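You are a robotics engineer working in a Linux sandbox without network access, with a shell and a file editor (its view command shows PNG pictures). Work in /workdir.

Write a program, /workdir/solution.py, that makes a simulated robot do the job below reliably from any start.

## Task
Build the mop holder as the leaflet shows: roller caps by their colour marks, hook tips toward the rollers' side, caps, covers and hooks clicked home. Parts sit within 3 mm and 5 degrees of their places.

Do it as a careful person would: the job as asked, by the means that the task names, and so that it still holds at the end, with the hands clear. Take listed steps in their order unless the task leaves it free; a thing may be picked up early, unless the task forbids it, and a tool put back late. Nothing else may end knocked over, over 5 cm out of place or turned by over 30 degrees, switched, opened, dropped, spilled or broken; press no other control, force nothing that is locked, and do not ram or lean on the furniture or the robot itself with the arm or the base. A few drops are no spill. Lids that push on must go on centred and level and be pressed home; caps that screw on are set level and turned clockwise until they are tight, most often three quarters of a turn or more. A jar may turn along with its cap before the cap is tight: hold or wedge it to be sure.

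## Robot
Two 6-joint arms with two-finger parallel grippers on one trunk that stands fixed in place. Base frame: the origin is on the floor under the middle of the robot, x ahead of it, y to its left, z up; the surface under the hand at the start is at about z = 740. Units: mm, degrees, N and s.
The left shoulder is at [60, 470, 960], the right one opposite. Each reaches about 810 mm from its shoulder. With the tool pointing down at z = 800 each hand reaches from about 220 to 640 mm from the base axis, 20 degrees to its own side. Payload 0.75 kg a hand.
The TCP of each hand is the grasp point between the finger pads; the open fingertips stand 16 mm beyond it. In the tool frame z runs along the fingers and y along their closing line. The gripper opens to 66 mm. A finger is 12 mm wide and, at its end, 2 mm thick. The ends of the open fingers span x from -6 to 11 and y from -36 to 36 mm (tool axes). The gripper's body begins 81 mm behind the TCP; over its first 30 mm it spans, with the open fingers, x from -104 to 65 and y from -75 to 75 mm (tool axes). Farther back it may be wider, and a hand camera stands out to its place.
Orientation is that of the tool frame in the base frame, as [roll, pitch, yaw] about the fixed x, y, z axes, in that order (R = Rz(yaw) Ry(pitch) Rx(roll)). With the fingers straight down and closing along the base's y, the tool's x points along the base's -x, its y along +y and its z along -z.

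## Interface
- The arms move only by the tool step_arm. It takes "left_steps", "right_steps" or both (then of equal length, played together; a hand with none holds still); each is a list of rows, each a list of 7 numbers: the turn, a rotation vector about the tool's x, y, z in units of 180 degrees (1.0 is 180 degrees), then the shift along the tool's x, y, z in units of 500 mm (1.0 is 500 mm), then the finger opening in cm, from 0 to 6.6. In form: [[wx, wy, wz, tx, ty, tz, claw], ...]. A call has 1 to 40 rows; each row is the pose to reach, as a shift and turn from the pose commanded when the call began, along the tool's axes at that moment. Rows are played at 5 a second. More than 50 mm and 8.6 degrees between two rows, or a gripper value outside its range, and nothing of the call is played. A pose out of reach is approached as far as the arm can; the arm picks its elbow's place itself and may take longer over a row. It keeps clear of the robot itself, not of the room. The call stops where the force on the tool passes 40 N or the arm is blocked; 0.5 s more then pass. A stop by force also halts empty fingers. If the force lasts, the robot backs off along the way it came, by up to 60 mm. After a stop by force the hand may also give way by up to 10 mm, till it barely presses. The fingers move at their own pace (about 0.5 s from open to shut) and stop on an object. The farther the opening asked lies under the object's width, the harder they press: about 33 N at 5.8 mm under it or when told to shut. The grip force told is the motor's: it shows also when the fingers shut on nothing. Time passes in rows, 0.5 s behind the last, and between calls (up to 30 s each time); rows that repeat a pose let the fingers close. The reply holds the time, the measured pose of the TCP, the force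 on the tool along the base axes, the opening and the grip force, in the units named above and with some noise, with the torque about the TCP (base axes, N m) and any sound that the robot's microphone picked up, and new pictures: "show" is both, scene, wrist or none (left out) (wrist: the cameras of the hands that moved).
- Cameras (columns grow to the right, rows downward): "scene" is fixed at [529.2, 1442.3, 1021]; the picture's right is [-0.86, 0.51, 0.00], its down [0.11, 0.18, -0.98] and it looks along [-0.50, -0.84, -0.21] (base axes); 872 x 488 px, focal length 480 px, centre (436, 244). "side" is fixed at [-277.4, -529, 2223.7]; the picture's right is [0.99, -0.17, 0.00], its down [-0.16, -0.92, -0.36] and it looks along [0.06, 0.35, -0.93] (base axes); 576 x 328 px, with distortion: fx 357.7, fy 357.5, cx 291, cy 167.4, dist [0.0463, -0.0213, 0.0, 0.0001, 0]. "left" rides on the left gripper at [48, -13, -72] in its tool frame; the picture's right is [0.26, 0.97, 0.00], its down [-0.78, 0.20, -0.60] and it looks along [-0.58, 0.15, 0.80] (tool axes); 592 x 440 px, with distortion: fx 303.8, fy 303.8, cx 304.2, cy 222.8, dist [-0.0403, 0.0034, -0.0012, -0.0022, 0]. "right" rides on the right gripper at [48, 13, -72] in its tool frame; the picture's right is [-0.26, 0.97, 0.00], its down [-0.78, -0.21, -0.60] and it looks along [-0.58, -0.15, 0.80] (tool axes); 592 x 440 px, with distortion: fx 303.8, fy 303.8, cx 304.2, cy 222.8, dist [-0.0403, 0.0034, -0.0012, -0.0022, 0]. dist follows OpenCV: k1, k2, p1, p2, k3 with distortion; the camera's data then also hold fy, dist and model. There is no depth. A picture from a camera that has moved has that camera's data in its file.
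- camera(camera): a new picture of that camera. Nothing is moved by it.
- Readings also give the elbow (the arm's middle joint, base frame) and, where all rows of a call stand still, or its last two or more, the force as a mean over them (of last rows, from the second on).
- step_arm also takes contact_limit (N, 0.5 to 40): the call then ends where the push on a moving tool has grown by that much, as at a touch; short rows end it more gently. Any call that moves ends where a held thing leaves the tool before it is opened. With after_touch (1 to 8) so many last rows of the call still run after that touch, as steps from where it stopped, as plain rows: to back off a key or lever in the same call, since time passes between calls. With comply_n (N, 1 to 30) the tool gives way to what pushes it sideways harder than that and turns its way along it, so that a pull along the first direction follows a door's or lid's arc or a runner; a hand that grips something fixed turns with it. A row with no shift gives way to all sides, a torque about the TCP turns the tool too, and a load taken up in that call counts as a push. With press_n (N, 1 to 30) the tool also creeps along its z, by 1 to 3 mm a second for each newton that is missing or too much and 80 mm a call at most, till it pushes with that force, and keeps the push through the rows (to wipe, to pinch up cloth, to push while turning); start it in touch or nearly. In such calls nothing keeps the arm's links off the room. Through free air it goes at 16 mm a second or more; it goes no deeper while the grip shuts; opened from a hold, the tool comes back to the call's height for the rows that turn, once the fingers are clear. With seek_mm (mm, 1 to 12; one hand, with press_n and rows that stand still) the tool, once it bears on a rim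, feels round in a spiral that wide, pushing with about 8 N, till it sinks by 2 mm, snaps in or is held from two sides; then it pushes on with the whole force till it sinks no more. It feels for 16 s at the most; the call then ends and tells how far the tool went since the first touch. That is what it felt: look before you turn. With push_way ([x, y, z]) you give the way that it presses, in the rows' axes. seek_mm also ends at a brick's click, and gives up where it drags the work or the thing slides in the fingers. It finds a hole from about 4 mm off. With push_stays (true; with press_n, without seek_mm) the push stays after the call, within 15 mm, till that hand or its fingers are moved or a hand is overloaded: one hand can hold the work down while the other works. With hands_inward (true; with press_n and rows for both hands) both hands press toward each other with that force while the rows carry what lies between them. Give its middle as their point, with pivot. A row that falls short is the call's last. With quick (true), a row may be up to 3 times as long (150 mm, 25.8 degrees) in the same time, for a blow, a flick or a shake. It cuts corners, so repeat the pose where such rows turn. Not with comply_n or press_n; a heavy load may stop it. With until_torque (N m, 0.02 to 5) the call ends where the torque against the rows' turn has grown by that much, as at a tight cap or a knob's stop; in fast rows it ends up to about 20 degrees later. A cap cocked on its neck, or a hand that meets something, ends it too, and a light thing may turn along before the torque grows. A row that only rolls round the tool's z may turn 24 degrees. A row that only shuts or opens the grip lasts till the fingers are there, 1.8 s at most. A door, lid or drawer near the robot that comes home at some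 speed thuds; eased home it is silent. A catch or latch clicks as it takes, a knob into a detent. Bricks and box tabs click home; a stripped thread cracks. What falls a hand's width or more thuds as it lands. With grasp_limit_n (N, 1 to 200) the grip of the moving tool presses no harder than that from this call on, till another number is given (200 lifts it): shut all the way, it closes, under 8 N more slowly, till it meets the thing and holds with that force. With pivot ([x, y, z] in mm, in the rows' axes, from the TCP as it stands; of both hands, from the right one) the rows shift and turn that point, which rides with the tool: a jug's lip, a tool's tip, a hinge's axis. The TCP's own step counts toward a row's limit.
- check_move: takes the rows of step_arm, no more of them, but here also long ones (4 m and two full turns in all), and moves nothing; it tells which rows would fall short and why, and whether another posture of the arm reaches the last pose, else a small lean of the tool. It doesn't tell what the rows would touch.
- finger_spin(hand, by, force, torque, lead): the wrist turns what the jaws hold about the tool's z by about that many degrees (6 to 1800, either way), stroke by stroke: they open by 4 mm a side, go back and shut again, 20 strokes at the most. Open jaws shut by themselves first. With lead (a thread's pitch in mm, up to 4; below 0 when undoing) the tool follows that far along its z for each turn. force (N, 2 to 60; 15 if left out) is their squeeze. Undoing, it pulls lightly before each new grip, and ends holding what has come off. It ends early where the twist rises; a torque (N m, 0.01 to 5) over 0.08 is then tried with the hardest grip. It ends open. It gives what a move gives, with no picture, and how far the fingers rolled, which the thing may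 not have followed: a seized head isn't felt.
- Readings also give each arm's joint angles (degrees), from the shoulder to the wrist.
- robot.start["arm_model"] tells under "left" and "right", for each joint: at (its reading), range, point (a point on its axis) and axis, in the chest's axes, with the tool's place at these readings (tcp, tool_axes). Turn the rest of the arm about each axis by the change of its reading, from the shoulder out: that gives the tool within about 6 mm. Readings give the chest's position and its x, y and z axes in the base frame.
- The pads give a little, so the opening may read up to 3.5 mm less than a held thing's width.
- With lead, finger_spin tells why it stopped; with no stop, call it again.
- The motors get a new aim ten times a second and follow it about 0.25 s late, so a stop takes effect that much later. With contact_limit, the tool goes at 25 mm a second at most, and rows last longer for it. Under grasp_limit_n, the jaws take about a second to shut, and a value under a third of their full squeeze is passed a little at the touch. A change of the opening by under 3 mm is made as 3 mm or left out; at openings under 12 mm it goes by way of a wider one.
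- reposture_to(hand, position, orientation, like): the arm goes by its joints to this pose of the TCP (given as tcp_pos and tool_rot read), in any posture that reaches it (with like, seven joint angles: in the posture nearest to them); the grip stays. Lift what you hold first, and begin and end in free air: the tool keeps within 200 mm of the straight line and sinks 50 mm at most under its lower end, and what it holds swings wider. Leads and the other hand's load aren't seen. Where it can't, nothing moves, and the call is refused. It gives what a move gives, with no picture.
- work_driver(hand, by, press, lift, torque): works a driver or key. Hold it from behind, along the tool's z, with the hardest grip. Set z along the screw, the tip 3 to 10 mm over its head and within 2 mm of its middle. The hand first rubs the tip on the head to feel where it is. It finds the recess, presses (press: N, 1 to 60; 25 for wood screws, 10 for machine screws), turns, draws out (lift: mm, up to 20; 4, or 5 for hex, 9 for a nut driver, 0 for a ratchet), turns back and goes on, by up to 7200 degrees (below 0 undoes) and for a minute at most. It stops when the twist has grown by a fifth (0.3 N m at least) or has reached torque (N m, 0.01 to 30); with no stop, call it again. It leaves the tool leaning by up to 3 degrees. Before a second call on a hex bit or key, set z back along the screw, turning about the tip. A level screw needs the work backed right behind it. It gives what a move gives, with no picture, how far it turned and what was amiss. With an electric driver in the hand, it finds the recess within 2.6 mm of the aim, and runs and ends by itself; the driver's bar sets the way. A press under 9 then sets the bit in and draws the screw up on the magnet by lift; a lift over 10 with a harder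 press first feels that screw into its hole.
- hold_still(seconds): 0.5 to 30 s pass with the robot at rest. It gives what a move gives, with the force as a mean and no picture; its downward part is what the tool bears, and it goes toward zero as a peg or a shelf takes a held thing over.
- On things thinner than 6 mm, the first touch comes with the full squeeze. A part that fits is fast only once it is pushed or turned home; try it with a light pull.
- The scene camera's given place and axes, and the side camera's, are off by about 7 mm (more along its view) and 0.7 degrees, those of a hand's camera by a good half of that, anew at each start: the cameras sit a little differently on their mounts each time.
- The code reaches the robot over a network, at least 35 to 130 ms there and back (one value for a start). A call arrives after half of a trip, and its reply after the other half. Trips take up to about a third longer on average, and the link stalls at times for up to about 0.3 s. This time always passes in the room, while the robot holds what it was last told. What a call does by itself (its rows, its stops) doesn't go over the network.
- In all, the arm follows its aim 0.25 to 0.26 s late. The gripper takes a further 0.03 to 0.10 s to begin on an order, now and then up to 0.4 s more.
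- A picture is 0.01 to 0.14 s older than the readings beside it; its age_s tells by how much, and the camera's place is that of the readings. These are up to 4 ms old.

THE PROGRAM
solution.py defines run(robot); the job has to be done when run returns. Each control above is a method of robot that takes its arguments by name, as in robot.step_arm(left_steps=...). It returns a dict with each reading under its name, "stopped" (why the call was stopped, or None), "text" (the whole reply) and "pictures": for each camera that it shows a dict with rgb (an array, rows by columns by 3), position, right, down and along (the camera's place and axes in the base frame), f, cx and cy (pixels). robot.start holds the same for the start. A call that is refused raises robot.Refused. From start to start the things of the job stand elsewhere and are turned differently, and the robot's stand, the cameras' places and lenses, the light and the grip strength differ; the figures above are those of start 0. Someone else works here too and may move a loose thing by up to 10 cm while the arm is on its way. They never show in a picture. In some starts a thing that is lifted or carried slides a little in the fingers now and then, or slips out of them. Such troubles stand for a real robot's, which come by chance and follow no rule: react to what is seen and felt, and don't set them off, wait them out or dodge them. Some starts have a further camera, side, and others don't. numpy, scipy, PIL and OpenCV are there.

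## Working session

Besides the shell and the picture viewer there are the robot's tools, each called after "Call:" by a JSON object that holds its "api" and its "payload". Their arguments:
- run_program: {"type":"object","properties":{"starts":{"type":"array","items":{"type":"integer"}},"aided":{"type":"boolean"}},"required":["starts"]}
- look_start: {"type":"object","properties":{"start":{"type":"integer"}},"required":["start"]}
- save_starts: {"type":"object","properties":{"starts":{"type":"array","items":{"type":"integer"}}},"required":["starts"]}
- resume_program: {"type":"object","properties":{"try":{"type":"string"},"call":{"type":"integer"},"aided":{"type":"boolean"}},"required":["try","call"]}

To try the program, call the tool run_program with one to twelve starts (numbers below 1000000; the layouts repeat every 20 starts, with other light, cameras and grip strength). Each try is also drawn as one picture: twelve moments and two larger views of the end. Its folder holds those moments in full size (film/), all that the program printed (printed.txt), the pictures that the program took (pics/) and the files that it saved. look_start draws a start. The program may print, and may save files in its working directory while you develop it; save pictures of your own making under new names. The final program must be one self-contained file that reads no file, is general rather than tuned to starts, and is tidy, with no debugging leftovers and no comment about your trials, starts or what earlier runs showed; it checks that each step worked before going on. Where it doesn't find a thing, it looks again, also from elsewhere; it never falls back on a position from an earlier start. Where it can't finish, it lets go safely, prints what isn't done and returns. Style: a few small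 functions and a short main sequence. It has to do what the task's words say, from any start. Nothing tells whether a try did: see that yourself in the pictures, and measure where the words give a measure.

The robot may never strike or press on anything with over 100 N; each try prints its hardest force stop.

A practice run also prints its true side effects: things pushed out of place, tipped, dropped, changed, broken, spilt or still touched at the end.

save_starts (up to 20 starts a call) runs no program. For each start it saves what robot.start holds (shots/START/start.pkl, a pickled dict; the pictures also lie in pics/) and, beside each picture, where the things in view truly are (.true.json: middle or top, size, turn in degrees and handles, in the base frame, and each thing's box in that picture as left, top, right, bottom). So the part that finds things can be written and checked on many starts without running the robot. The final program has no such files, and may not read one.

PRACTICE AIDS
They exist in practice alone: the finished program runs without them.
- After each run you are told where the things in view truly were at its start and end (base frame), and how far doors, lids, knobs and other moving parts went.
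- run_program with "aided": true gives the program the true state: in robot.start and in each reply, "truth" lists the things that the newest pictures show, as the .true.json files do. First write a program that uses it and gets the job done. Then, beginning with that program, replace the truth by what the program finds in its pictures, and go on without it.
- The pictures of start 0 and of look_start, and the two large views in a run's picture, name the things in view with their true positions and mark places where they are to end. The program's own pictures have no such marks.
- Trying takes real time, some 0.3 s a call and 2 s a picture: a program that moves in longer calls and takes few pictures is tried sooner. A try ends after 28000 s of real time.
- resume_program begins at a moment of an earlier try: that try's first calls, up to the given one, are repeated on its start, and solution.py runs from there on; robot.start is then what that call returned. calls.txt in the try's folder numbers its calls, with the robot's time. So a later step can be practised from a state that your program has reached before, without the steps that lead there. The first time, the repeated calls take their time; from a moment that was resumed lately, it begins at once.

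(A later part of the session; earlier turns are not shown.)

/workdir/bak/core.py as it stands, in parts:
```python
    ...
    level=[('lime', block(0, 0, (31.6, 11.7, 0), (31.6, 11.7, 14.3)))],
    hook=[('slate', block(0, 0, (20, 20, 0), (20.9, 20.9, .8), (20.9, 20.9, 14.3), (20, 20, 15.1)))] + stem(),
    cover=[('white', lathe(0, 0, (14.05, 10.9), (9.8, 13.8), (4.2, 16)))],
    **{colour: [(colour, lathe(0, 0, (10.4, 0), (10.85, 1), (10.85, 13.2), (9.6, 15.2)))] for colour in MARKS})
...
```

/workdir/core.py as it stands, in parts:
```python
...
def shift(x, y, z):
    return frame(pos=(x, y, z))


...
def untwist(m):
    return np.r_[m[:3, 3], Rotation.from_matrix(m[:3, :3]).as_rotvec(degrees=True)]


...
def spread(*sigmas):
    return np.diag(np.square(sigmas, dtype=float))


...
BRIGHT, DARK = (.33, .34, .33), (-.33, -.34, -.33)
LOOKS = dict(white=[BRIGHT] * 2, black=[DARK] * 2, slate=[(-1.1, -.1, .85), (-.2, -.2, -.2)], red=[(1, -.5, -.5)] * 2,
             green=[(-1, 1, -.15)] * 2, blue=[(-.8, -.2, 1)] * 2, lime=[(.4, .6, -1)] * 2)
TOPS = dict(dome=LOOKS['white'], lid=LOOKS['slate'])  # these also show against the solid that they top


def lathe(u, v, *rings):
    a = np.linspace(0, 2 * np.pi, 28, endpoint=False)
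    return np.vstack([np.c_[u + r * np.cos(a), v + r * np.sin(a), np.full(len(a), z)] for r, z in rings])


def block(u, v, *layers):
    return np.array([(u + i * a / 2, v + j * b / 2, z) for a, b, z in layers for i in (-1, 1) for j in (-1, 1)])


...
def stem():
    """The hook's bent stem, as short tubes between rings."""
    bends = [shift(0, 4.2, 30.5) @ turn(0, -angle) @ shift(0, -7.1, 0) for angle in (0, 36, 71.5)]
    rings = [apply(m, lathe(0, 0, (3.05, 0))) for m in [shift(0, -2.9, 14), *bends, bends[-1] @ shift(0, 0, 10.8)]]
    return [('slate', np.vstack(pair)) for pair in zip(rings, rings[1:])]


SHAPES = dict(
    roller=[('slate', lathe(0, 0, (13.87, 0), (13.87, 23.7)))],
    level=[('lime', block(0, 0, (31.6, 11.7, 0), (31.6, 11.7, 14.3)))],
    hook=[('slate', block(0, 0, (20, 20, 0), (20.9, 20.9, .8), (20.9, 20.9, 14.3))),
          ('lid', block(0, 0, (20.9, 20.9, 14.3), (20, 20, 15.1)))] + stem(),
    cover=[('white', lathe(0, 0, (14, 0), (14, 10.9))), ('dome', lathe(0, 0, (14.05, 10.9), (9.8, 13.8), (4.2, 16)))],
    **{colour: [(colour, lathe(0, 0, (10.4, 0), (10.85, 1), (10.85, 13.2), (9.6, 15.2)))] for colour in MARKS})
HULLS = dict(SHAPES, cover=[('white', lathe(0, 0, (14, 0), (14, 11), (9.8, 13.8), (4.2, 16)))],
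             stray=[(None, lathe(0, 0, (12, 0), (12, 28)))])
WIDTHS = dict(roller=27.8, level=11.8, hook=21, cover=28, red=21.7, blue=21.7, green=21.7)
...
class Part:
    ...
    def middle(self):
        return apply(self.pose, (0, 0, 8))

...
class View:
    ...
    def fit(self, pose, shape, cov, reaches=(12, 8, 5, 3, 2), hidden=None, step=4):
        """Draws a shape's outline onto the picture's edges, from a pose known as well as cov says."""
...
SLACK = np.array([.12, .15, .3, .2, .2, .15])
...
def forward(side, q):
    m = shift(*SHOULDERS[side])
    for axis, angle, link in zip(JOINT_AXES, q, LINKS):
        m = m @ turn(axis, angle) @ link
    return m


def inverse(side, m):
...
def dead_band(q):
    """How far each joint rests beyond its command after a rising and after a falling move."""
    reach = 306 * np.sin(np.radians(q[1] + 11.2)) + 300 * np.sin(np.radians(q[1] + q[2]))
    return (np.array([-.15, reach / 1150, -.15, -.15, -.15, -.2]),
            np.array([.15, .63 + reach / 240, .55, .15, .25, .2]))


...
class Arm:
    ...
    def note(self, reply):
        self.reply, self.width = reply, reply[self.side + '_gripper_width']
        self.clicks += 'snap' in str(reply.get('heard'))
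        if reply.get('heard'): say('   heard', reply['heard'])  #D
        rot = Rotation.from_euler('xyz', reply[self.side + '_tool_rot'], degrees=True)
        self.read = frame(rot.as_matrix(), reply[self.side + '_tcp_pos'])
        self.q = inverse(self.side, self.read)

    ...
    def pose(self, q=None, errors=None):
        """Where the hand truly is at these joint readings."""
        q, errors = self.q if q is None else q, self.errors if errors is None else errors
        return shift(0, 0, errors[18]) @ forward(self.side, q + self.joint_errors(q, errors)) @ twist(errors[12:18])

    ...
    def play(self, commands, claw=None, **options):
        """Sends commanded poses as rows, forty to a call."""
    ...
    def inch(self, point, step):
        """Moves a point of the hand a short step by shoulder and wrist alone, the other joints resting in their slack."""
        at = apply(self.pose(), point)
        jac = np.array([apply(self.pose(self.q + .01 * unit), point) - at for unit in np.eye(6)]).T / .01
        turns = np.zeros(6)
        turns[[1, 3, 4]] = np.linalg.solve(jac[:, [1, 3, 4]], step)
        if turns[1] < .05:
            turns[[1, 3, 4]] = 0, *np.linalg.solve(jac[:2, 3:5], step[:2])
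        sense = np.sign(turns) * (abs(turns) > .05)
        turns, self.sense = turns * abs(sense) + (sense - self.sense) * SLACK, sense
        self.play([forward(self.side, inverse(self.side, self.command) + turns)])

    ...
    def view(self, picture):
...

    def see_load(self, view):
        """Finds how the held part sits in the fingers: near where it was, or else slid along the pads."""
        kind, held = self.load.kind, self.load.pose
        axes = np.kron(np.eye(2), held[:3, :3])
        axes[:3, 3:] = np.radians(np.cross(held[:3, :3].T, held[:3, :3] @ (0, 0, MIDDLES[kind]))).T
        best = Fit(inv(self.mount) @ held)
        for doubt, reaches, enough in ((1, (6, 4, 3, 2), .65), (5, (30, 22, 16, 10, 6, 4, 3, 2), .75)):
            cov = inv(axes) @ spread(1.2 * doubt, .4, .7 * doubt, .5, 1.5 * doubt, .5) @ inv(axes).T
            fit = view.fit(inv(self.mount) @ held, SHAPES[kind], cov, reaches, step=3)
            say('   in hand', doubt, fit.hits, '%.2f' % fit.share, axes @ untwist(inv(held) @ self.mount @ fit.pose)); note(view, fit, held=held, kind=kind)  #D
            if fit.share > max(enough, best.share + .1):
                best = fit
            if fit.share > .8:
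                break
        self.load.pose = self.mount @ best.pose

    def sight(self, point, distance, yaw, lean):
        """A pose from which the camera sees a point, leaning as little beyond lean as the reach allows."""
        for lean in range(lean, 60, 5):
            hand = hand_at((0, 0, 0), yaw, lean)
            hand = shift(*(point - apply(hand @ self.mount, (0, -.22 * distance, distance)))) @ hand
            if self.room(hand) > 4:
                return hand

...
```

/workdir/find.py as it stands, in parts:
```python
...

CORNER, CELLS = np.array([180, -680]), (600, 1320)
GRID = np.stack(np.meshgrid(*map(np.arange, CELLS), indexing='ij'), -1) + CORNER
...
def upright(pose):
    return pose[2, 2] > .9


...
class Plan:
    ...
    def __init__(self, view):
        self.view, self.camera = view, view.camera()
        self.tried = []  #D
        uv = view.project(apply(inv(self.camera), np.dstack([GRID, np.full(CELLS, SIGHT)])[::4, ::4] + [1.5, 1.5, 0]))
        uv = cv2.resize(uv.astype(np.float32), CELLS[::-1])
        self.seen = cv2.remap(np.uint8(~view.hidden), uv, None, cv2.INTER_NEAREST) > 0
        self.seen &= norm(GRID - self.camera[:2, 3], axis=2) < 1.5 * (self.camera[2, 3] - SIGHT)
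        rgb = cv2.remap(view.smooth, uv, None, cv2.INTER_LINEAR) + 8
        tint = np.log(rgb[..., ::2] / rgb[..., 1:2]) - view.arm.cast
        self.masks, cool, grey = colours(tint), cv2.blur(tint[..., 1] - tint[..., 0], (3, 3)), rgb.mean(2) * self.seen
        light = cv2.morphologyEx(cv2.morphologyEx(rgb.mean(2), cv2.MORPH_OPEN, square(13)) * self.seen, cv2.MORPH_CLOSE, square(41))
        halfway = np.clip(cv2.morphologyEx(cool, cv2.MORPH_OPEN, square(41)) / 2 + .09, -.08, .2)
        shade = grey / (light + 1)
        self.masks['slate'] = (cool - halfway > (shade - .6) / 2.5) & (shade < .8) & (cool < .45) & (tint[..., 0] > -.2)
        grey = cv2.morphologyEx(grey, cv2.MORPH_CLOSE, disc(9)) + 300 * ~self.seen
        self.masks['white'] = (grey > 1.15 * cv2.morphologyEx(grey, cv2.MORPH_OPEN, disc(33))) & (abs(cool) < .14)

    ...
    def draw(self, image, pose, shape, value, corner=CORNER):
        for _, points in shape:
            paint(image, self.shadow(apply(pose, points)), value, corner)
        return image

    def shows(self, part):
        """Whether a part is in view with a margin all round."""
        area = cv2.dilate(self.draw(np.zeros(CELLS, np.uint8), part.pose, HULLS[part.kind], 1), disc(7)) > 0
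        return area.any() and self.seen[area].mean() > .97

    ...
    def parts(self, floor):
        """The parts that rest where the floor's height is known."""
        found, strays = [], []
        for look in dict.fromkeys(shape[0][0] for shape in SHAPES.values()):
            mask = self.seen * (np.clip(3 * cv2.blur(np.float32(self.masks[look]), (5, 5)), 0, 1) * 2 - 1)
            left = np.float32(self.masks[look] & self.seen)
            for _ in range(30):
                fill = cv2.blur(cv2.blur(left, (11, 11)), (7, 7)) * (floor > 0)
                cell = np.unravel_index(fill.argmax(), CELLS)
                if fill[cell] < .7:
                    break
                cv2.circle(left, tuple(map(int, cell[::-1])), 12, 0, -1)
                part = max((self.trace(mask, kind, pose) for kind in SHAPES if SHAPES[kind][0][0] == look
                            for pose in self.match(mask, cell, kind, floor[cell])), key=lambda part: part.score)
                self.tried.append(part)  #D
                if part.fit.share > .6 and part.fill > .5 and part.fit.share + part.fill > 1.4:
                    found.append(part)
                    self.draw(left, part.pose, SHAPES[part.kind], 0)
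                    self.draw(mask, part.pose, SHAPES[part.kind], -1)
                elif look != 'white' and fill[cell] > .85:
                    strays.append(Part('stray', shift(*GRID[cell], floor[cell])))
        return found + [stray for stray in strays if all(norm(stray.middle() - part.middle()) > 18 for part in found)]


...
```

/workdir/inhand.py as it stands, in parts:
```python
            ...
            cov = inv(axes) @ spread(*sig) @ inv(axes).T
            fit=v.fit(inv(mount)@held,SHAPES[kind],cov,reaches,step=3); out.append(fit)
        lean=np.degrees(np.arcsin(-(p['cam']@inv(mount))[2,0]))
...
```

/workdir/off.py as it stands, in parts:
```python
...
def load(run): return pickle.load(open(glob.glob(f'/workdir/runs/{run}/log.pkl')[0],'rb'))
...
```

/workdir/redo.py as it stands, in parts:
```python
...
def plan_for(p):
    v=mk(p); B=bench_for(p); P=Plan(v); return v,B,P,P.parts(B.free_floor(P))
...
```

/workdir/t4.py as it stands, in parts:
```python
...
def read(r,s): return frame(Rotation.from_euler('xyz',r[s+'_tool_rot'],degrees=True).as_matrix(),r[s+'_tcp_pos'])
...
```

View /workdir/v/a.png

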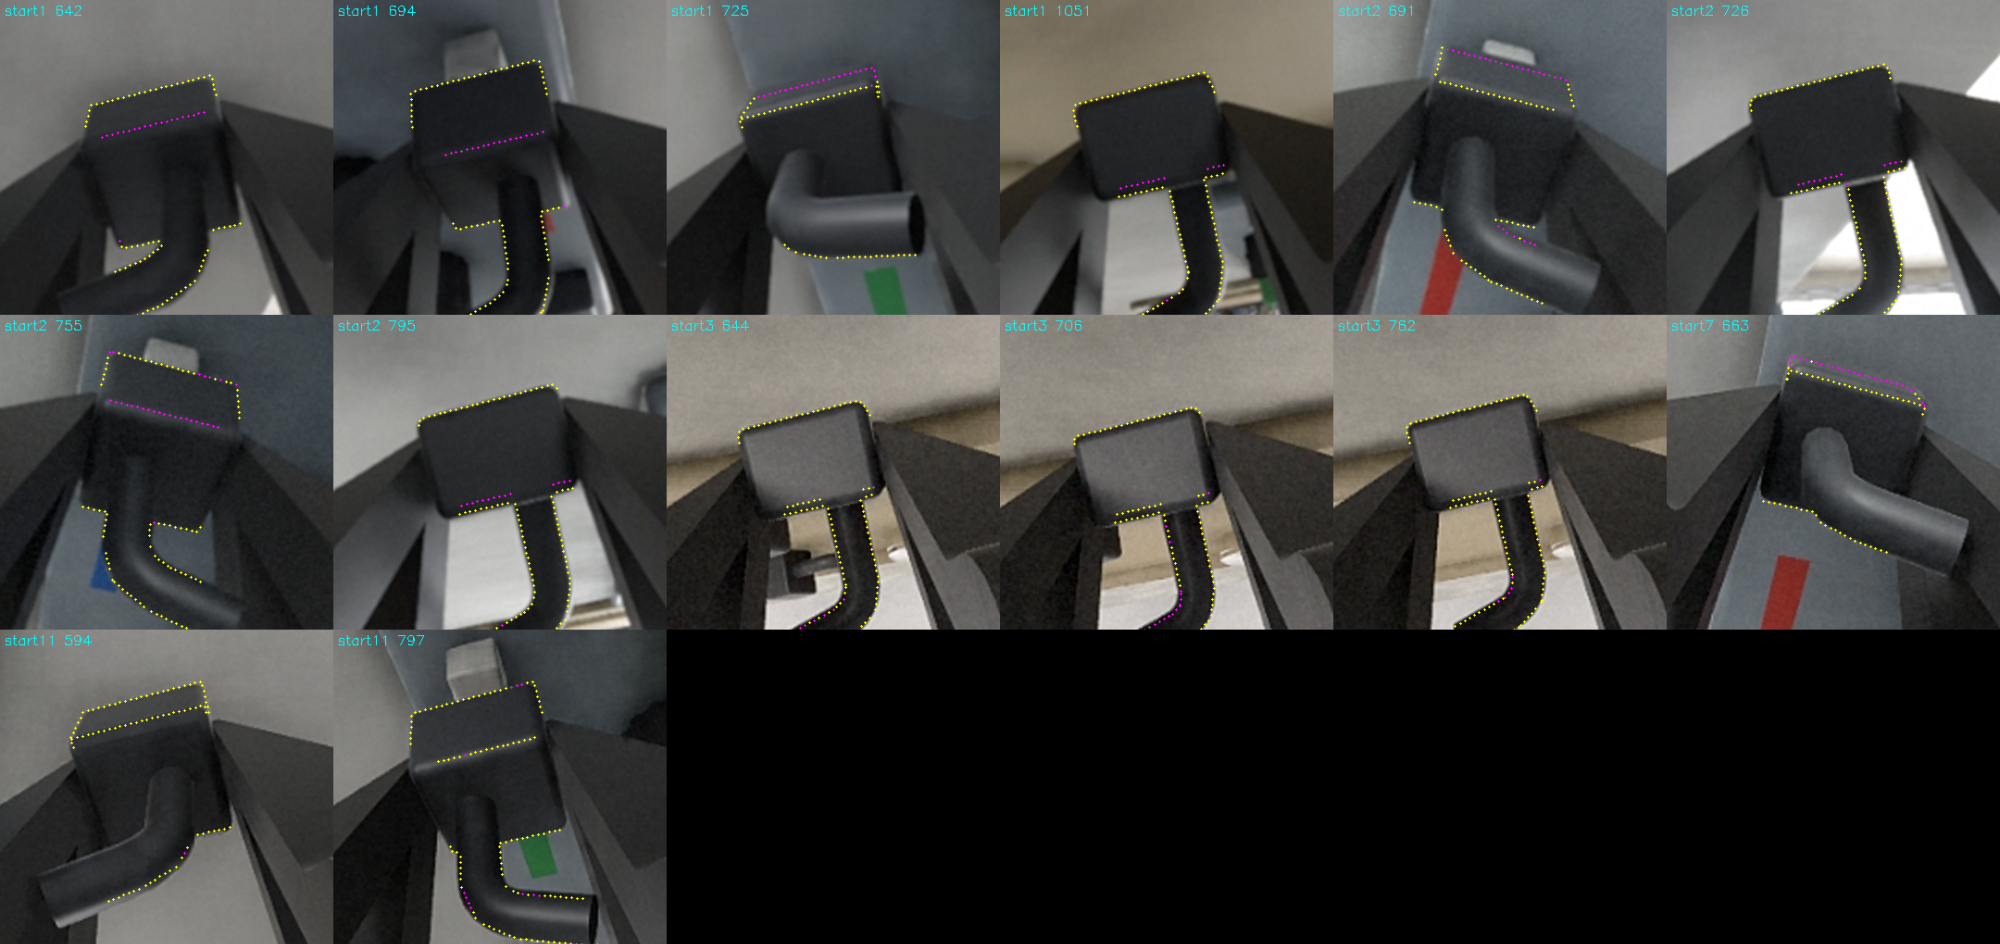

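```bash
cd /workdir && cat redo.py; python3 inhand.py cover 019_start{1,2} 018_start{2,11}
```

```text
"""re-run detection offline: python3 redo.py RUN key..."""
import sys
from off import *
from job import *
def bench_for(p):
    B=Bench.__new__(Bench); B.trays,P,B.placed=p['floor']; B.state=np.array([P[0,3],P[1,3],yaw_of(P)]); B.loose=[]; return B
def plan_for(p):
    v=mk(p); B=bench_for(p); P=Plan(v); return v,B,P,P.parts(B.free_floor(P))
if __name__=='__main__':
    ims=[]
    for a in sys.argv[1:]:
        if 'start' in a: S=dict(load(a)[1]); continue
        p=S[int(a)]; v,B,P,F=plan_for(p)
        print(a,' '.join('%s%s(%d,%d)%d/%d%s'%(q.kind[:2],'' if upright(q.pose) else '_',*q.middle()[:2],99*q.fit.share,99*q.fill,'' if q in F else '?') for q in F+[q for q in P.tried if q not in F and q.fit.share+q.fill>1.1]),len(P.tried))
        p['fits']=[(q.fit.dbg[0],q.fit.dbg[4]) for q in F if hasattr(q.fit,'dbg')]; ims.append(shown(p))
        c=v.ground(np.array([296.,130]),750)[:2]-CORNER; m=np.zeros(CELLS+(3,),np.uint8); m[P.seen]=60
        for k,col in dict(slate=(200,0,200),white=(255,255,255),red=(255,0,0),green=(0,255,0),blue=(0,0,255),lime=(255,255,0)).items(): m[P.masks[k]&P.seen]=col
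        ims.append(cv2.resize(cv2.getRectSubPix(m,(296,220),(c[1],c[0])),None,fx=2,fy=2,interpolation=cv2.INTER_NEAREST))
    o=tile(ims,4 if len(ims)>2 else 2); k=min(1,1800/o.shape[1]); save('v/a.png',cv2.resize(o,None,fx=k,fy=k,interpolation=cv2.INTER_AREA))
019_start1 1202 lean   5  78 0.81 [ 0.1  0.1 -0.3]  83 0.87 [-1.6  5.1  0.6]
019_start2 1079 lean   5  82 0.83 [-0.5  0.4 -0.3]  56 0.60 [-3.3  7.6 -1.6]
019_start2 1205 lean  -5  90 0.92 [-0.4  1.2  0. ]  63 0.75 [-2.   4.3 -2.8]
018_start2 711 lean  29  59 0.66 [-1.  -0.2 -0.1]  62 0.70 [ 0.1 -3.1  6.1]
018_start2 739 lean  -0  97 1.00 [-0.2  1.   0.1]  70 0.76 [-3.   5.9 -6.8]
018_start11 682 lean   5  82 0.85 [ 0.2  0.3 -0.1]  62 0.66 [-0.9  2.3 -2.3]
018_start11 726 lean  -0  92 1.00 [-0.4  0.8  0.1]  54 0.61 [-3.   5.3 -3.6]
```

View /workdir/v/a.png

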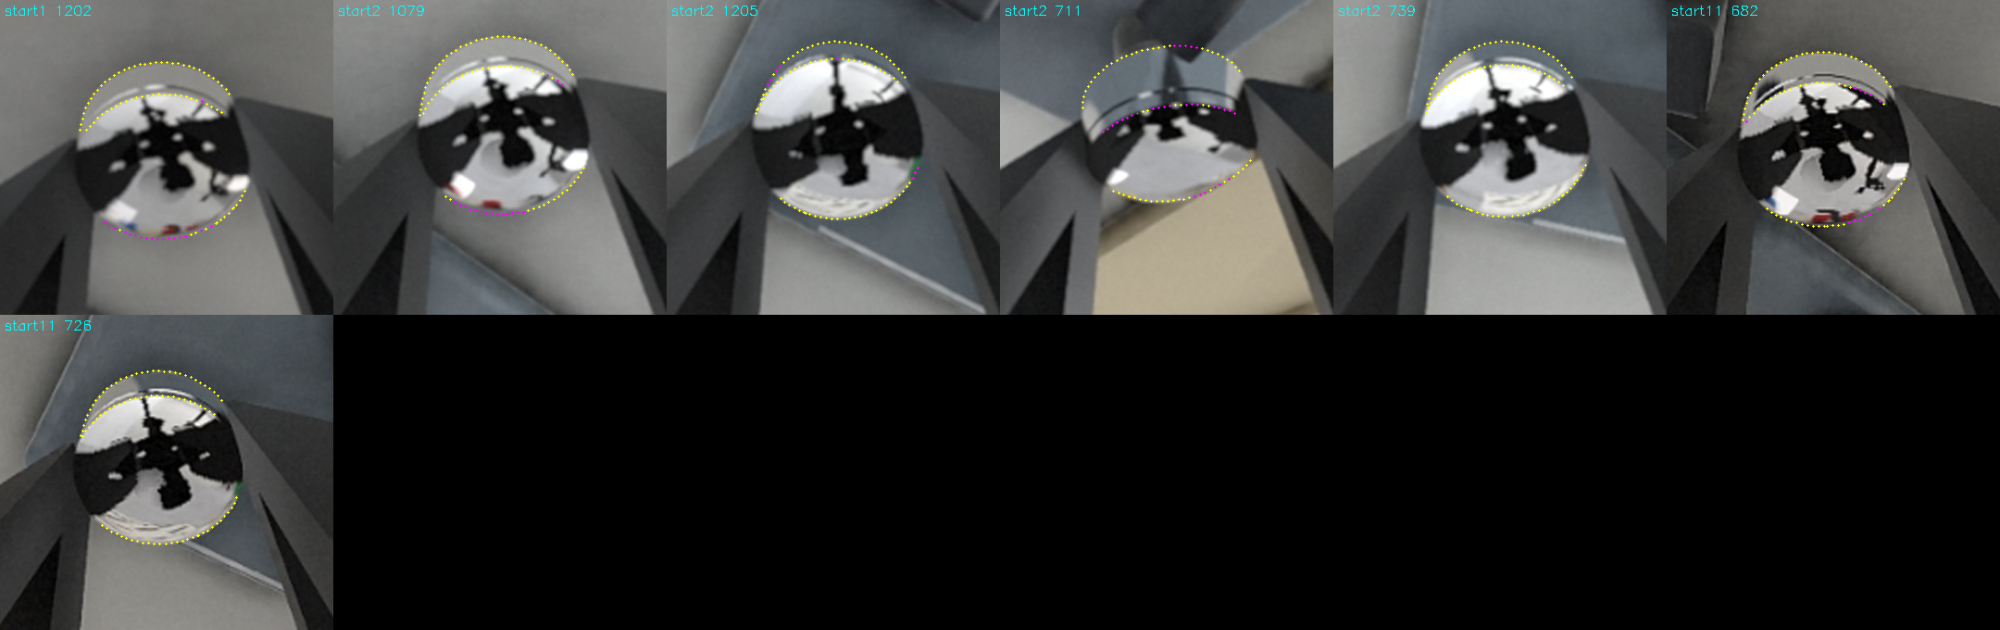

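```bash
cd /workdir && cat > batch.py <<'E'
"""python3 batch.py kinds RUN... : redo detection, print where it differs from the log"""
import sys,re
from redo import *
kinds=sys.argv[1].split(',')
def desc(q,P): return '%s%s(%d,%d)%d/%d%s'%(q.kind[:2],'' if upright(q.pose) else '_',*q.middle()[:2],99*q.fit.share,99*q.fill,'' if q.kind!='stray' and P.shows(q) else '?')
seen=set()
for run in sys.argv[2:]:
    logged={int(l.split()[0]):l.split()[2:] for l in open(f'runs/{run}/log.txt') if ' sees' in l}
    for k,p in load(run)[1]:
        if 'floor' not in p or k not in logged or p['side']=='left' and k<500: continue
        key=(run,*np.round(p['cam'][:3,3]/4).astype(int),len(logged[k]))
        if key in seen: continue
        seen.add(key)
        v,B,P,F=plan_for(p)
        old=[w for w in logged[k] if w[:2] in kinds]; new=[desc(q,P) for q in F if q.kind[:2] in kinds]
        miss=[desc(q,P) for q in P.tried if q not in F and q.kind[:2] in kinds and q.fit.share+q.fill>1.2]
        if old or new: print(run[4:],k,'OLD',*old,' NEW',*new,*(['  miss']+miss if miss else []),'<<<' if sorted(w[:3] for w in old if '?' not in w)!=sorted(w[:3] for w in new if '?' not in w) else '',flush=True)
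E
(python3 batch.py ho,co 019_start{1,2,0} > /tmp/b1.txt &  python3 batch.py ho,co 019_start{3,7,11} > /tmp/b2.txt; wait); cat /tmp/b1.txt /tmp/b2.txt | wc -l; grep -h "<<<" /tmp/b1.txt /tmp/b2.txt | cut -c1-330; echo; grep -h " ho(" /tmp/b1.txt /tmp/b2.txt | awk 'NF<8' | cut -c1-200 | head -40
```

```text
119
start1 76 OLD ho(339,-366)97/94 ho(405,-283)99/94 ho(335,-286)81/95 co(489,-261)94/92 co(543,-306)79/82  NEW ho(339,-366)82/94 ho(405,-282)86/94 ho(335,-286)82/95 co(489,-261)77/78   miss co(543,-307)67/54 <<<
start1 82 OLD ho(336,-287)88/92 ho_(434,-371)99/89 ho(340,-367)97/97 co(490,-262)99/96 co(543,-307)87/87  NEW ho(336,-287)70/93 ho_(434,-371)84/89 ho(340,-367)97/97 co(490,-261)77/76   miss co(275,-268)23/96 co(544,-307)67/59 <<<
start1 717 OLD ho(406,-282)97/97 co(489,-261)94/91 co(541,-306)79/77  NEW ho(405,-282)86/97 co(489,-261)97/71   miss co(383,-225)34/91? <<<
start1 785 OLD ho(431,-319)89/97 ho_(433,-370)84/96 co(489,-261)97/97 co(540,-306)77/88  NEW ho(431,-319)90/97 ho_(433,-370)71/96 co(489,-260)98/81   miss co(367,-221)32/87? co(543,-306)79/54 <<<
start1 787 OLD ho(431,-319)98/97 ho_(433,-370)88/96 co(489,-261)93/97 co(539,-305)74/86  NEW ho(431,-319)82/97 ho_(433,-370)75/96 co(489,-260)94/78   miss co(376,-222)41/88? co(381,-221)35/87? co(543,-306)78/48 co(388,-221)42/85 <<<
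start1 853 OLD ho(420,-318)88/97 ho_(433,-370)85/86? co(488,-261)97/96 co(539,-306)82/85  NEW ho(420,-318)91/97 ho_(433,-370)69/86? co(489,-261)96/75   miss co(352,-222)33/90? co(542,-306)73/46 <<<
start1 930 OLD ho(420,-316)88/97 ho_(433,-370)85/85? co(488,-261)95/96 co(540,-306)68/80  NEW ho(420,-317)81/97 ho_(433,-370)69/85? co(489,-261)96/72 <<<
start1 932 OLD ho(421,-316)89/96 ho_(433,-370)90/96? co(488,-261)85/96 co(540,-306)69/80  NEW ho(419,-317)89/94 ho_(433,-370)74/96? co(489,-261)91/71 <<<
start1 1214 OLD  NEW co(300,9)67/82 <<<
start2 73 OLD ho_(359,-448)75/94 ho_(389,-390)90/94 ho_(324,-403)77/94 co(455,-408)94/96 co(516,-433)75/85  NEW ho_(359,-448)66/92 ho_(389,-390)76/94 ho_(324,-403)79/93 co(455,-408)74/83 <<<
start2 79 OLD ho_(360,-449)76/97 ho_(324,-404)85/78? ho_(400,-452)72/92 co(455,-409)99/96 co(516,-434)83/85  NEW ho_(360,-449)70/97 ho_(325,-404)73/78? ho_(400,-452)70/93 co(455,-409)75/82   miss co(517,-434)57/61 <<<
start2 912 OLD ho_(359,-445)79/97 co(456,-406)89/93 co(516,-430)67/79  NEW ho_(359,-445)72/97 co(457,-406)84/66 <<<
start2 1072 OLD co(456,-406)94/92 co(515,-430)76/87  NEW co(456,-406)92/84   miss co(518,-430)67/53 <<<
start0 91 OLD co(455,-430)92/97  NEW   miss co(457,-426)46/72? <<<
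start0 106 OLD ho_(303,-423)88/96 ho(363,-382)84/96 ho_(363,-410)81/96 ho_(322,-373)81/93 co(454,-432)89/90 co(461,-370)94/91  NEW ho_(303,-423)74/96 ho(363,-381)66/91 ho_(363,-410)72/91 ho_(322,-373)71/94 co(454,-432)75/63   miss co(462,-370)70/68 <<<
start0 121 OLD ho_(303,-423)93/96 ho(364,-382)85/96 ho_(363,-410)88/95 ho_(322,-373)82/93 co(454,-431)85/90 co(462,-369)96/90  NEW ho_(303,-423)83/96 ho(364,-381)70/91 ho_(363,-411)77/91 ho_(322,-373)76/93 co(462,-370)73/68   miss co(455,-432)73/63 co(628,-170)51/73? <<<
start7 763 OLD ho_(388,-395)78/96 co(522,-435)67/86  NEW ho_(388,-395)68/96   miss co(526,-436)86/38 <<<
start11 81 OLD ho(293,-334)84/76? ho_(341,-495)70/93 ho(294,-413)93/97 co(414,-414)82/89 co(462,-345)85/87  NEW ho(293,-334)78/77? ho_(341,-495)62/93 ho(294,-413)93/97 co(414,-414)68/78   miss ho_(311,-359)74/56? co(463,-345)72/64 <<<
start11 83 OLD co(461,-344)63/84  NEW   miss co(464,-345)83/47 <<<
start11 686 OLD ho(258,-5)77/96 co(276,16)60/97  NEW ho(258,-5)75/95   miss co(278,16)50/92 co(277,22)41/83 co(277,9)46/77 <<<

start1 650 OLD ho(292,2)87/96  NEW ho(292,2)90/96 
start1 654 OLD ho(293,2)79/98  NEW ho(293,1)80/98 
start2 674 OLD ho(292,8)99/69?  NEW ho(292,8)86/69? 
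start2 677 OLD ho(292,6)96/98  NEW ho(292,6)96/98 
start2 681 OLD ho(294,7)79/96  NEW ho(294,6)81/97 
start2 740 OLD ho(298,-6)95/97  NEW ho(298,-6)95/97 
start2 744 OLD ho(299,-5)83/91  NEW ho(300,-6)81/92 
start2 809 OLD ho(449,-310)96/92  NEW ho(449,-310)96/91 
start2 958 OLD ho(455,-313)97/92  NEW ho(455,-313)90/93 
start3 659 OLD ho(469,-312)97/97  NEW ho(468,-312)92/97 
start3 721 OLD ho(468,-310)95/93  NEW ho(468,-310)96/93 
start7 650 OLD ho(341,-1)91/94  NEW ho(341,-1)78/94 
start7 655 OLD ho(342,-2)91/96  NEW ho(342,-2)89/96 
start11 679 OLD ho(258,-6)73/87?  NEW ho(258,-6)65/87? 
start11 782 OLD ho(261,2)94/67?  NEW ho(261,2)82/67? 
start11 785 OLD ho(262,1)96/96  NEW ho(262,1)97/96 
start11 790 OLD ho(262,0)88/92  NEW ho(262,0)78/91 
```

```bash
cd /workdir && python3 - <<'E'
s=open('core.py').read()
s=s.replace("""TOPS = dict(dome=LOOKS['white'], lid=LOOKS['slate'])  # these also show against the solid that they top
""","""TOPS = dict(dome=LOOKS['white'], lid=LOOKS['slate'])  # these also show against the solid that they top
""")
s=s.replace("""    hook=[('slate', block(0, 0, (20, 20, 0), (20.9, 20.9, .8), (20.9, 20.9, 14.3))),
          ('lid', block(0, 0, (20.9, 20.9, 14.3), (20, 20, 15.1)))] + stem(),
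    cover=[('white', lathe(0, 0, (14, 0), (14, 10.9))), ('dome', lathe(0, 0, (14.05, 10.9), (9.8, 13.8), (4.2, 16)))],""",
"""    hook=[('slate', block(0, 0, (20, 20, 0), (20.9, 20.9, .8), (20.9, 20.9, 14.3), (20, 20, 15.1)))] + stem(),
    cover=[('white', lathe(0, 0, (14.05, 10.9), (9.8, 13.8), (4.2, 16)))],""")
s=s.replace("""HULLS = dict(SHAPES, cover=[('white', lathe(0, 0, (14, 0), (14, 11), (9.8, 13.8), (4.2, 16)))],
             stray=[(None, lathe(0, 0, (12, 0), (12, 28)))])""",
"""HULLS = dict(SHAPES, stray=[(None, lathe(0, 0, (12, 0), (12, 28)))],
             hook=SHAPES['hook'][:1] + [('lid', block(0, 0, (20.9, 20.9, 14.3), (20, 20, 15.1)))] + stem(),
             cover=[('white', lathe(0, 0, (14, 0), (14, 10.9))), ('dome', SHAPES['cover'][0][1])])""")
s=s.replace("fit = view.fit(inv(self.mount) @ held, SHAPES[kind], cov, reaches, step=3)","fit = view.fit(inv(self.mount) @ held, HULLS[kind], cov, reaches, step=3)")
open('core.py','w').write(s)
E
sed -i 's/SHAPES\[kind\],cov/HULLS[kind],cov/' inhand.py
cat > cov.py <<'E'
import sys
from redo import *
import core
rows=[]
LOOKS['any']=[BRIGHT,DARK]; TOPS['anytop']=[BRIGHT,DARK]
M=dict(old=SHAPES['cover'],anyd=[('any',SHAPES['cover'][0][1])],two=HULLS['cover'],twoany=[HULLS['cover'][0],('anytop',SHAPES['cover'][0][1])])
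seen=set()
for run in sys.argv[1:]:
    for k,p in load(run)[1]:
        if 'floor' not in p or p['side']=='left' and k<500: continue
        key=(run,*np.round(p['cam'][:3,3]/4).astype(int))
        if key in seen: continue
        seen.add(key)
        v,B,P,F=plan_for(p)
        for q in P.tried:
            if q.kind=='cover' and P.shows(q) and q.fill>.5:
                sh=[v.fit(inv(P.camera)@q.pose,m,spread(2,2,1,.3,.3,.1),(4,3,2,2),step=2).share for m in M.values()]
                area=P.draw(np.zeros(CELLS,np.uint8),q.pose,SHAPES['cover'],1)>0
                m=v.cover(inv(P.camera)@q.pose,[(None,lathe(0,0,(11,13)))]); g=v.smooth.mean(2)[m]
                print(run[4:],k,'(%d,%d)'%tuple(q.middle()[:2]),'%.2f %.2f |'%(q.fit.share,q.fill),*['%.2f'%s for s in sh],'| %.2f'%(g.std()/g.mean()),flush=True)
E
(python3 cov.py 019_start{1,2,0} > /tmp/b1.txt &  python3 cov.py 019_start{3,7,11} > /tmp/b2.txt; wait); cat /tmp/b1.txt /tmp/b2.txt | wc -l; cat /tmp/b1.txt /tmp/b2.txt | sort -k4 -n -r | awk '$4<0.8 && $4>0.38'
```

```text
250
start11 79 (415,-414) 0.79 0.96 | 0.77 0.80 0.75 0.78 | 0.33
start2 1091 (291,15) 0.78 0.97 | 0.77 0.84 0.57 0.61 | 0.49
start1 785 (540,-306) 0.78 0.89 | 0.75 0.78 0.80 0.83 | 0.19
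start2 73 (516,-433) 0.77 0.86 | 0.77 0.77 0.58 0.57 | 0.13
start2 1072 (515,-430) 0.77 0.88 | 0.73 0.80 0.50 0.67 | 0.22
start1 787 (539,-305) 0.75 0.88 | 0.77 0.81 0.75 0.85 | 0.18
start1 1238 (299,10) 0.73 0.90 | 0.76 0.80 0.67 0.85 | 0.54
start2 1087 (291,13) 0.72 0.91 | 0.69 0.75 0.69 0.80 | 0.38
start1 932 (540,-306) 0.71 0.81 | 0.66 0.76 0.74 0.82 | 0.12
start2 912 (516,-430) 0.69 0.80 | 0.74 0.85 0.73 0.86 | 0.12
start1 930 (540,-306) 0.69 0.81 | 0.80 0.75 0.73 0.80 | 0.13
start7 763 (522,-435) 0.68 0.87 | 0.68 0.71 0.90 0.91 | 0.17
start11 83 (461,-344) 0.65 0.86 | 0.69 0.89 0.86 0.88 | 0.29
start1 1210 (299,9) 0.65 0.89 | 0.67 0.73 0.74 0.76 | 0.35
start11 686 (276,16) 0.61 0.98 | 0.64 0.63 0.56 0.57 | 0.06
start11 623 (275,13) 0.55 1.00 | 0.52 0.50 0.39 0.39 | 0.06
start1 855 (540,-306) 0.55 0.86 | 0.68 0.87 0.75 0.83 | 0.13
start7 938 (702,215) 0.52 0.95 | 0.48 0.58 0.34 0.38 | 0.06
start7 797 (703,216) 0.52 1.00 | 0.52 0.63 0.31 0.37 | 0.06
start11 682 (280,18) 0.48 0.80 | 0.44 0.45 0.39 0.43 | 0.04
start3 721 (441,-301) 0.46 0.52 | 0.48 0.50 0.39 0.41 | 0.04
start1 1214 (300,9) 0.46 0.95 | 0.51 0.74 0.66 0.81 | 0.50
start7 938 (704,214) 0.45 0.95 | 0.44 0.56 0.30 0.33 | 0.06
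start3 888 (684,-245) 0.45 0.99 | 0.42 0.47 0.32 0.34 | 0.05
start7 797 (703,216) 0.44 1.00 | 0.52 0.63 0.33 0.37 | 0.06
start7 812 (703,215) 0.43 1.00 | 0.39 0.50 0.30 0.31 | 0.05
start7 650 (434,30) 0.43 0.81 | 0.45 0.43 0.39 0.36 | 0.28
start3 81 (348,-333) 0.43 0.77 | 0.41 0.46 0.30 0.29 | 0.10
start2 303 (305,46) 0.43 0.93 | 0.40 0.43 0.36 0.36 | 0.07
start7 803 (702,214) 0.42 1.00 | 0.45 0.48 0.36 0.34 | 0.06
start3 888 (684,-235) 0.42 0.98 | 0.42 0.45 0.32 0.34 | 0.05
start11 79 (644,-291) 0.42 0.51 | 0.44 0.47 0.42 0.43 | 0.09
start1 633 (350,-229) 0.42 0.98 | 0.42 0.42 0.27 0.30 | 0.14
start2 933 (608,-384) 0.40 0.76 | 0.35 0.40 0.29 0.30 | 0.09
start11 619 (279,12) 0.40 0.75 | 0.40 0.42 0.40 0.40 | 0.05
start1 1304 (392,-211) 0.40 0.75 | 0.38 0.40 0.33 0.33 | 0.15
start7 812 (703,215) 0.39 1.00 | 0.39 0.50 0.33 0.38 | 0.06
start7 803 (703,214) 0.39 1.00 | 0.42 0.48 0.30 0.34 | 0.06
start3 777 (444,-299) 0.39 0.99 | 0.35 0.44 0.36 0.34 | 0.04
start11 682 (278,12) 0.39 0.78 | 0.39 0.44 0.43 0.42 | 0.08
start11 552 (382,34) 0.39 1.00 | 0.38 0.41 0.29 0.33 | 0.03
start1 633 (360,-228) 0.39 0.92 | 0.45 0.41 0.25 0.25 | 0.18
```

```bash
cd /workdir && python3 - <<'E'
s=open('core.py').read()
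s=s.replace("""LOOKS = dict(white=[BRIGHT] * 2, black=[DARK] * 2, slate=[(-1.1, -.1, .85), (-.2, -.2, -.2)], red=[(1, -.5, -.5)] * 2,
             green=[(-1, 1, -.15)] * 2, blue=[(-.8, -.2, 1)] * 2, lime=[(.4, .6, -1)] * 2)
TOPS = dict(dome=LOOKS['white'], lid=LOOKS['slate'])  # these also show against the solid that they top
""","""LOOKS = dict(white=[BRIGHT] * 2, black=[DARK] * 2, chrome=[BRIGHT, DARK], slate=[(-1.1, -.1, .85), (-.2, -.2, -.2)],
             red=[(1, -.5, -.5)] * 2, green=[(-1, 1, -.15)] * 2, blue=[(-.8, -.2, 1)] * 2, lime=[(.4, .6, -1)] * 2)
TOPS = dict(dome=LOOKS['white'], lid=LOOKS['slate'])  # these also show against the solid that they top
""")
s=s.replace("cover=[('white', lathe(0, 0, (14.05, 10.9), (9.8, 13.8), (4.2, 16)))],","cover=[('chrome', lathe(0, 0, (14.05, 10.9), (9.8, 13.8), (4.2, 16)))],")
s=s.replace("""        sense = np.sign(turns) * (abs(turns) > .05)
        turns, self.sense = turns * abs(sense) + (sense - self.sense) * SLACK, sense
        self.play([forward(self.side, inverse(self.side, self.command) + turns)])""",
"""        sense, command = np.sign(turns) * (abs(turns) > .05), inverse(self.side, self.command)
        if sense[1]:
            command[1] = max(command[1], (self.q - dead_band(self.q)[0] - self.bias)[1] - .3)
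        turns, self.sense = turns * abs(sense) + (sense - self.sense) * SLACK, sense
        self.play([forward(self.side, command + turns)])""")
a=s.index("    def see_load(self, view):"); b=s.index("    def sight(self")
s=s[:a]+'''    def see_load(self, view):
        """Finds how the held part sits in the fingers: near where it was, or slid down along the pads."""
        held, shape = self.load.pose, HULLS[self.load.kind]
        axes = np.kron(np.eye(2), held[:3, :3])
        down = -self.pose()[2, :3] * (1, 0, 1)
        fits = [view.fit(inv(self.mount) @ shift(*down * mm) @ held, shape,
                         axes.T @ spread(1.2, .4, .6, .3, .4, .3) @ axes, (6, 4, 3, 2), step=3) for mm in (0, 2.5, 5, 7.5)]
        fit = max(fits, key=lambda fit: fit.share + .15 * (fit is fits[0]))
        say('   in hand', fit.hits, *['%.2f' % f.share for f in fits], axes @ untwist(inv(held) @ self.mount @ fit.pose), 'SLID' if fit is not fits[0] else ''); note(view, fit, held=held, kind=self.load.kind)  #D
        if fit.share > .6:
            self.load.pose = self.mount @ fit.pose

'''+s[b:]
open('core.py','w').write(s)
s=open('find.py').read()
s=s.replace("self.masks['white']","self.masks['chrome']").replace("look != 'white'","look != 'chrome'")
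s=s.replace("part.fit.share > .6 and","part.fit.share > .65 and")
s=s.replace("CORNER, CELLS = np.array([180, -680]), (600, 1320)","CORNER, CELLS = np.array([160, -740]), (620, 1440)")
open('find.py','w').write(s)
E
sed -i 's/white=(255,255,255)/chrome=(255,255,255)/' redo.py
for r in runs/01[5-9]_start*; do grep -h "tray" $r/log.txt 2>/dev/null | tr -s ' ' | cut -d' ' -f3- | tr '\n' ' '; echo; done | sort -u | head -30
```

```text
left tray [396.5 276.5] 0.0 right tray [ 398. -423.] 0.0 
left tray [422.4 337.1] 1.4 right tray [ 396.9 -373.3] 1.0 
left tray [424. 337.7] 2.1 right tray [ 398.5 -373.7] 0.7 
left tray [441.5 372.8] 8.0 right tray [ 442.1 -320.5] 2.9 
left tray [442.1 265.6] 0.7 right tray [ 446.2 -438.8] -6.6 
left tray [442.2 265.2] 0.5 right tray [ 445.3 -440.3] -6.8 
left tray [443.1 265.8] 0.7 right tray [ 446.2 -439.4] -6.7 
left tray [443.8 370.5] 7.4 right tray [ 444. -321.3] 3.5 
left tray [448.3 278.1] 6.5 right tray [ 446.6 -432.3] -2.8 
left tray [449.4 283.7] 7.1 right tray [ 445. -438.4] -3.8 
left tray [489.5 372.1] -0.3 right tray [ 497.5 -328.5] 0.0 
```

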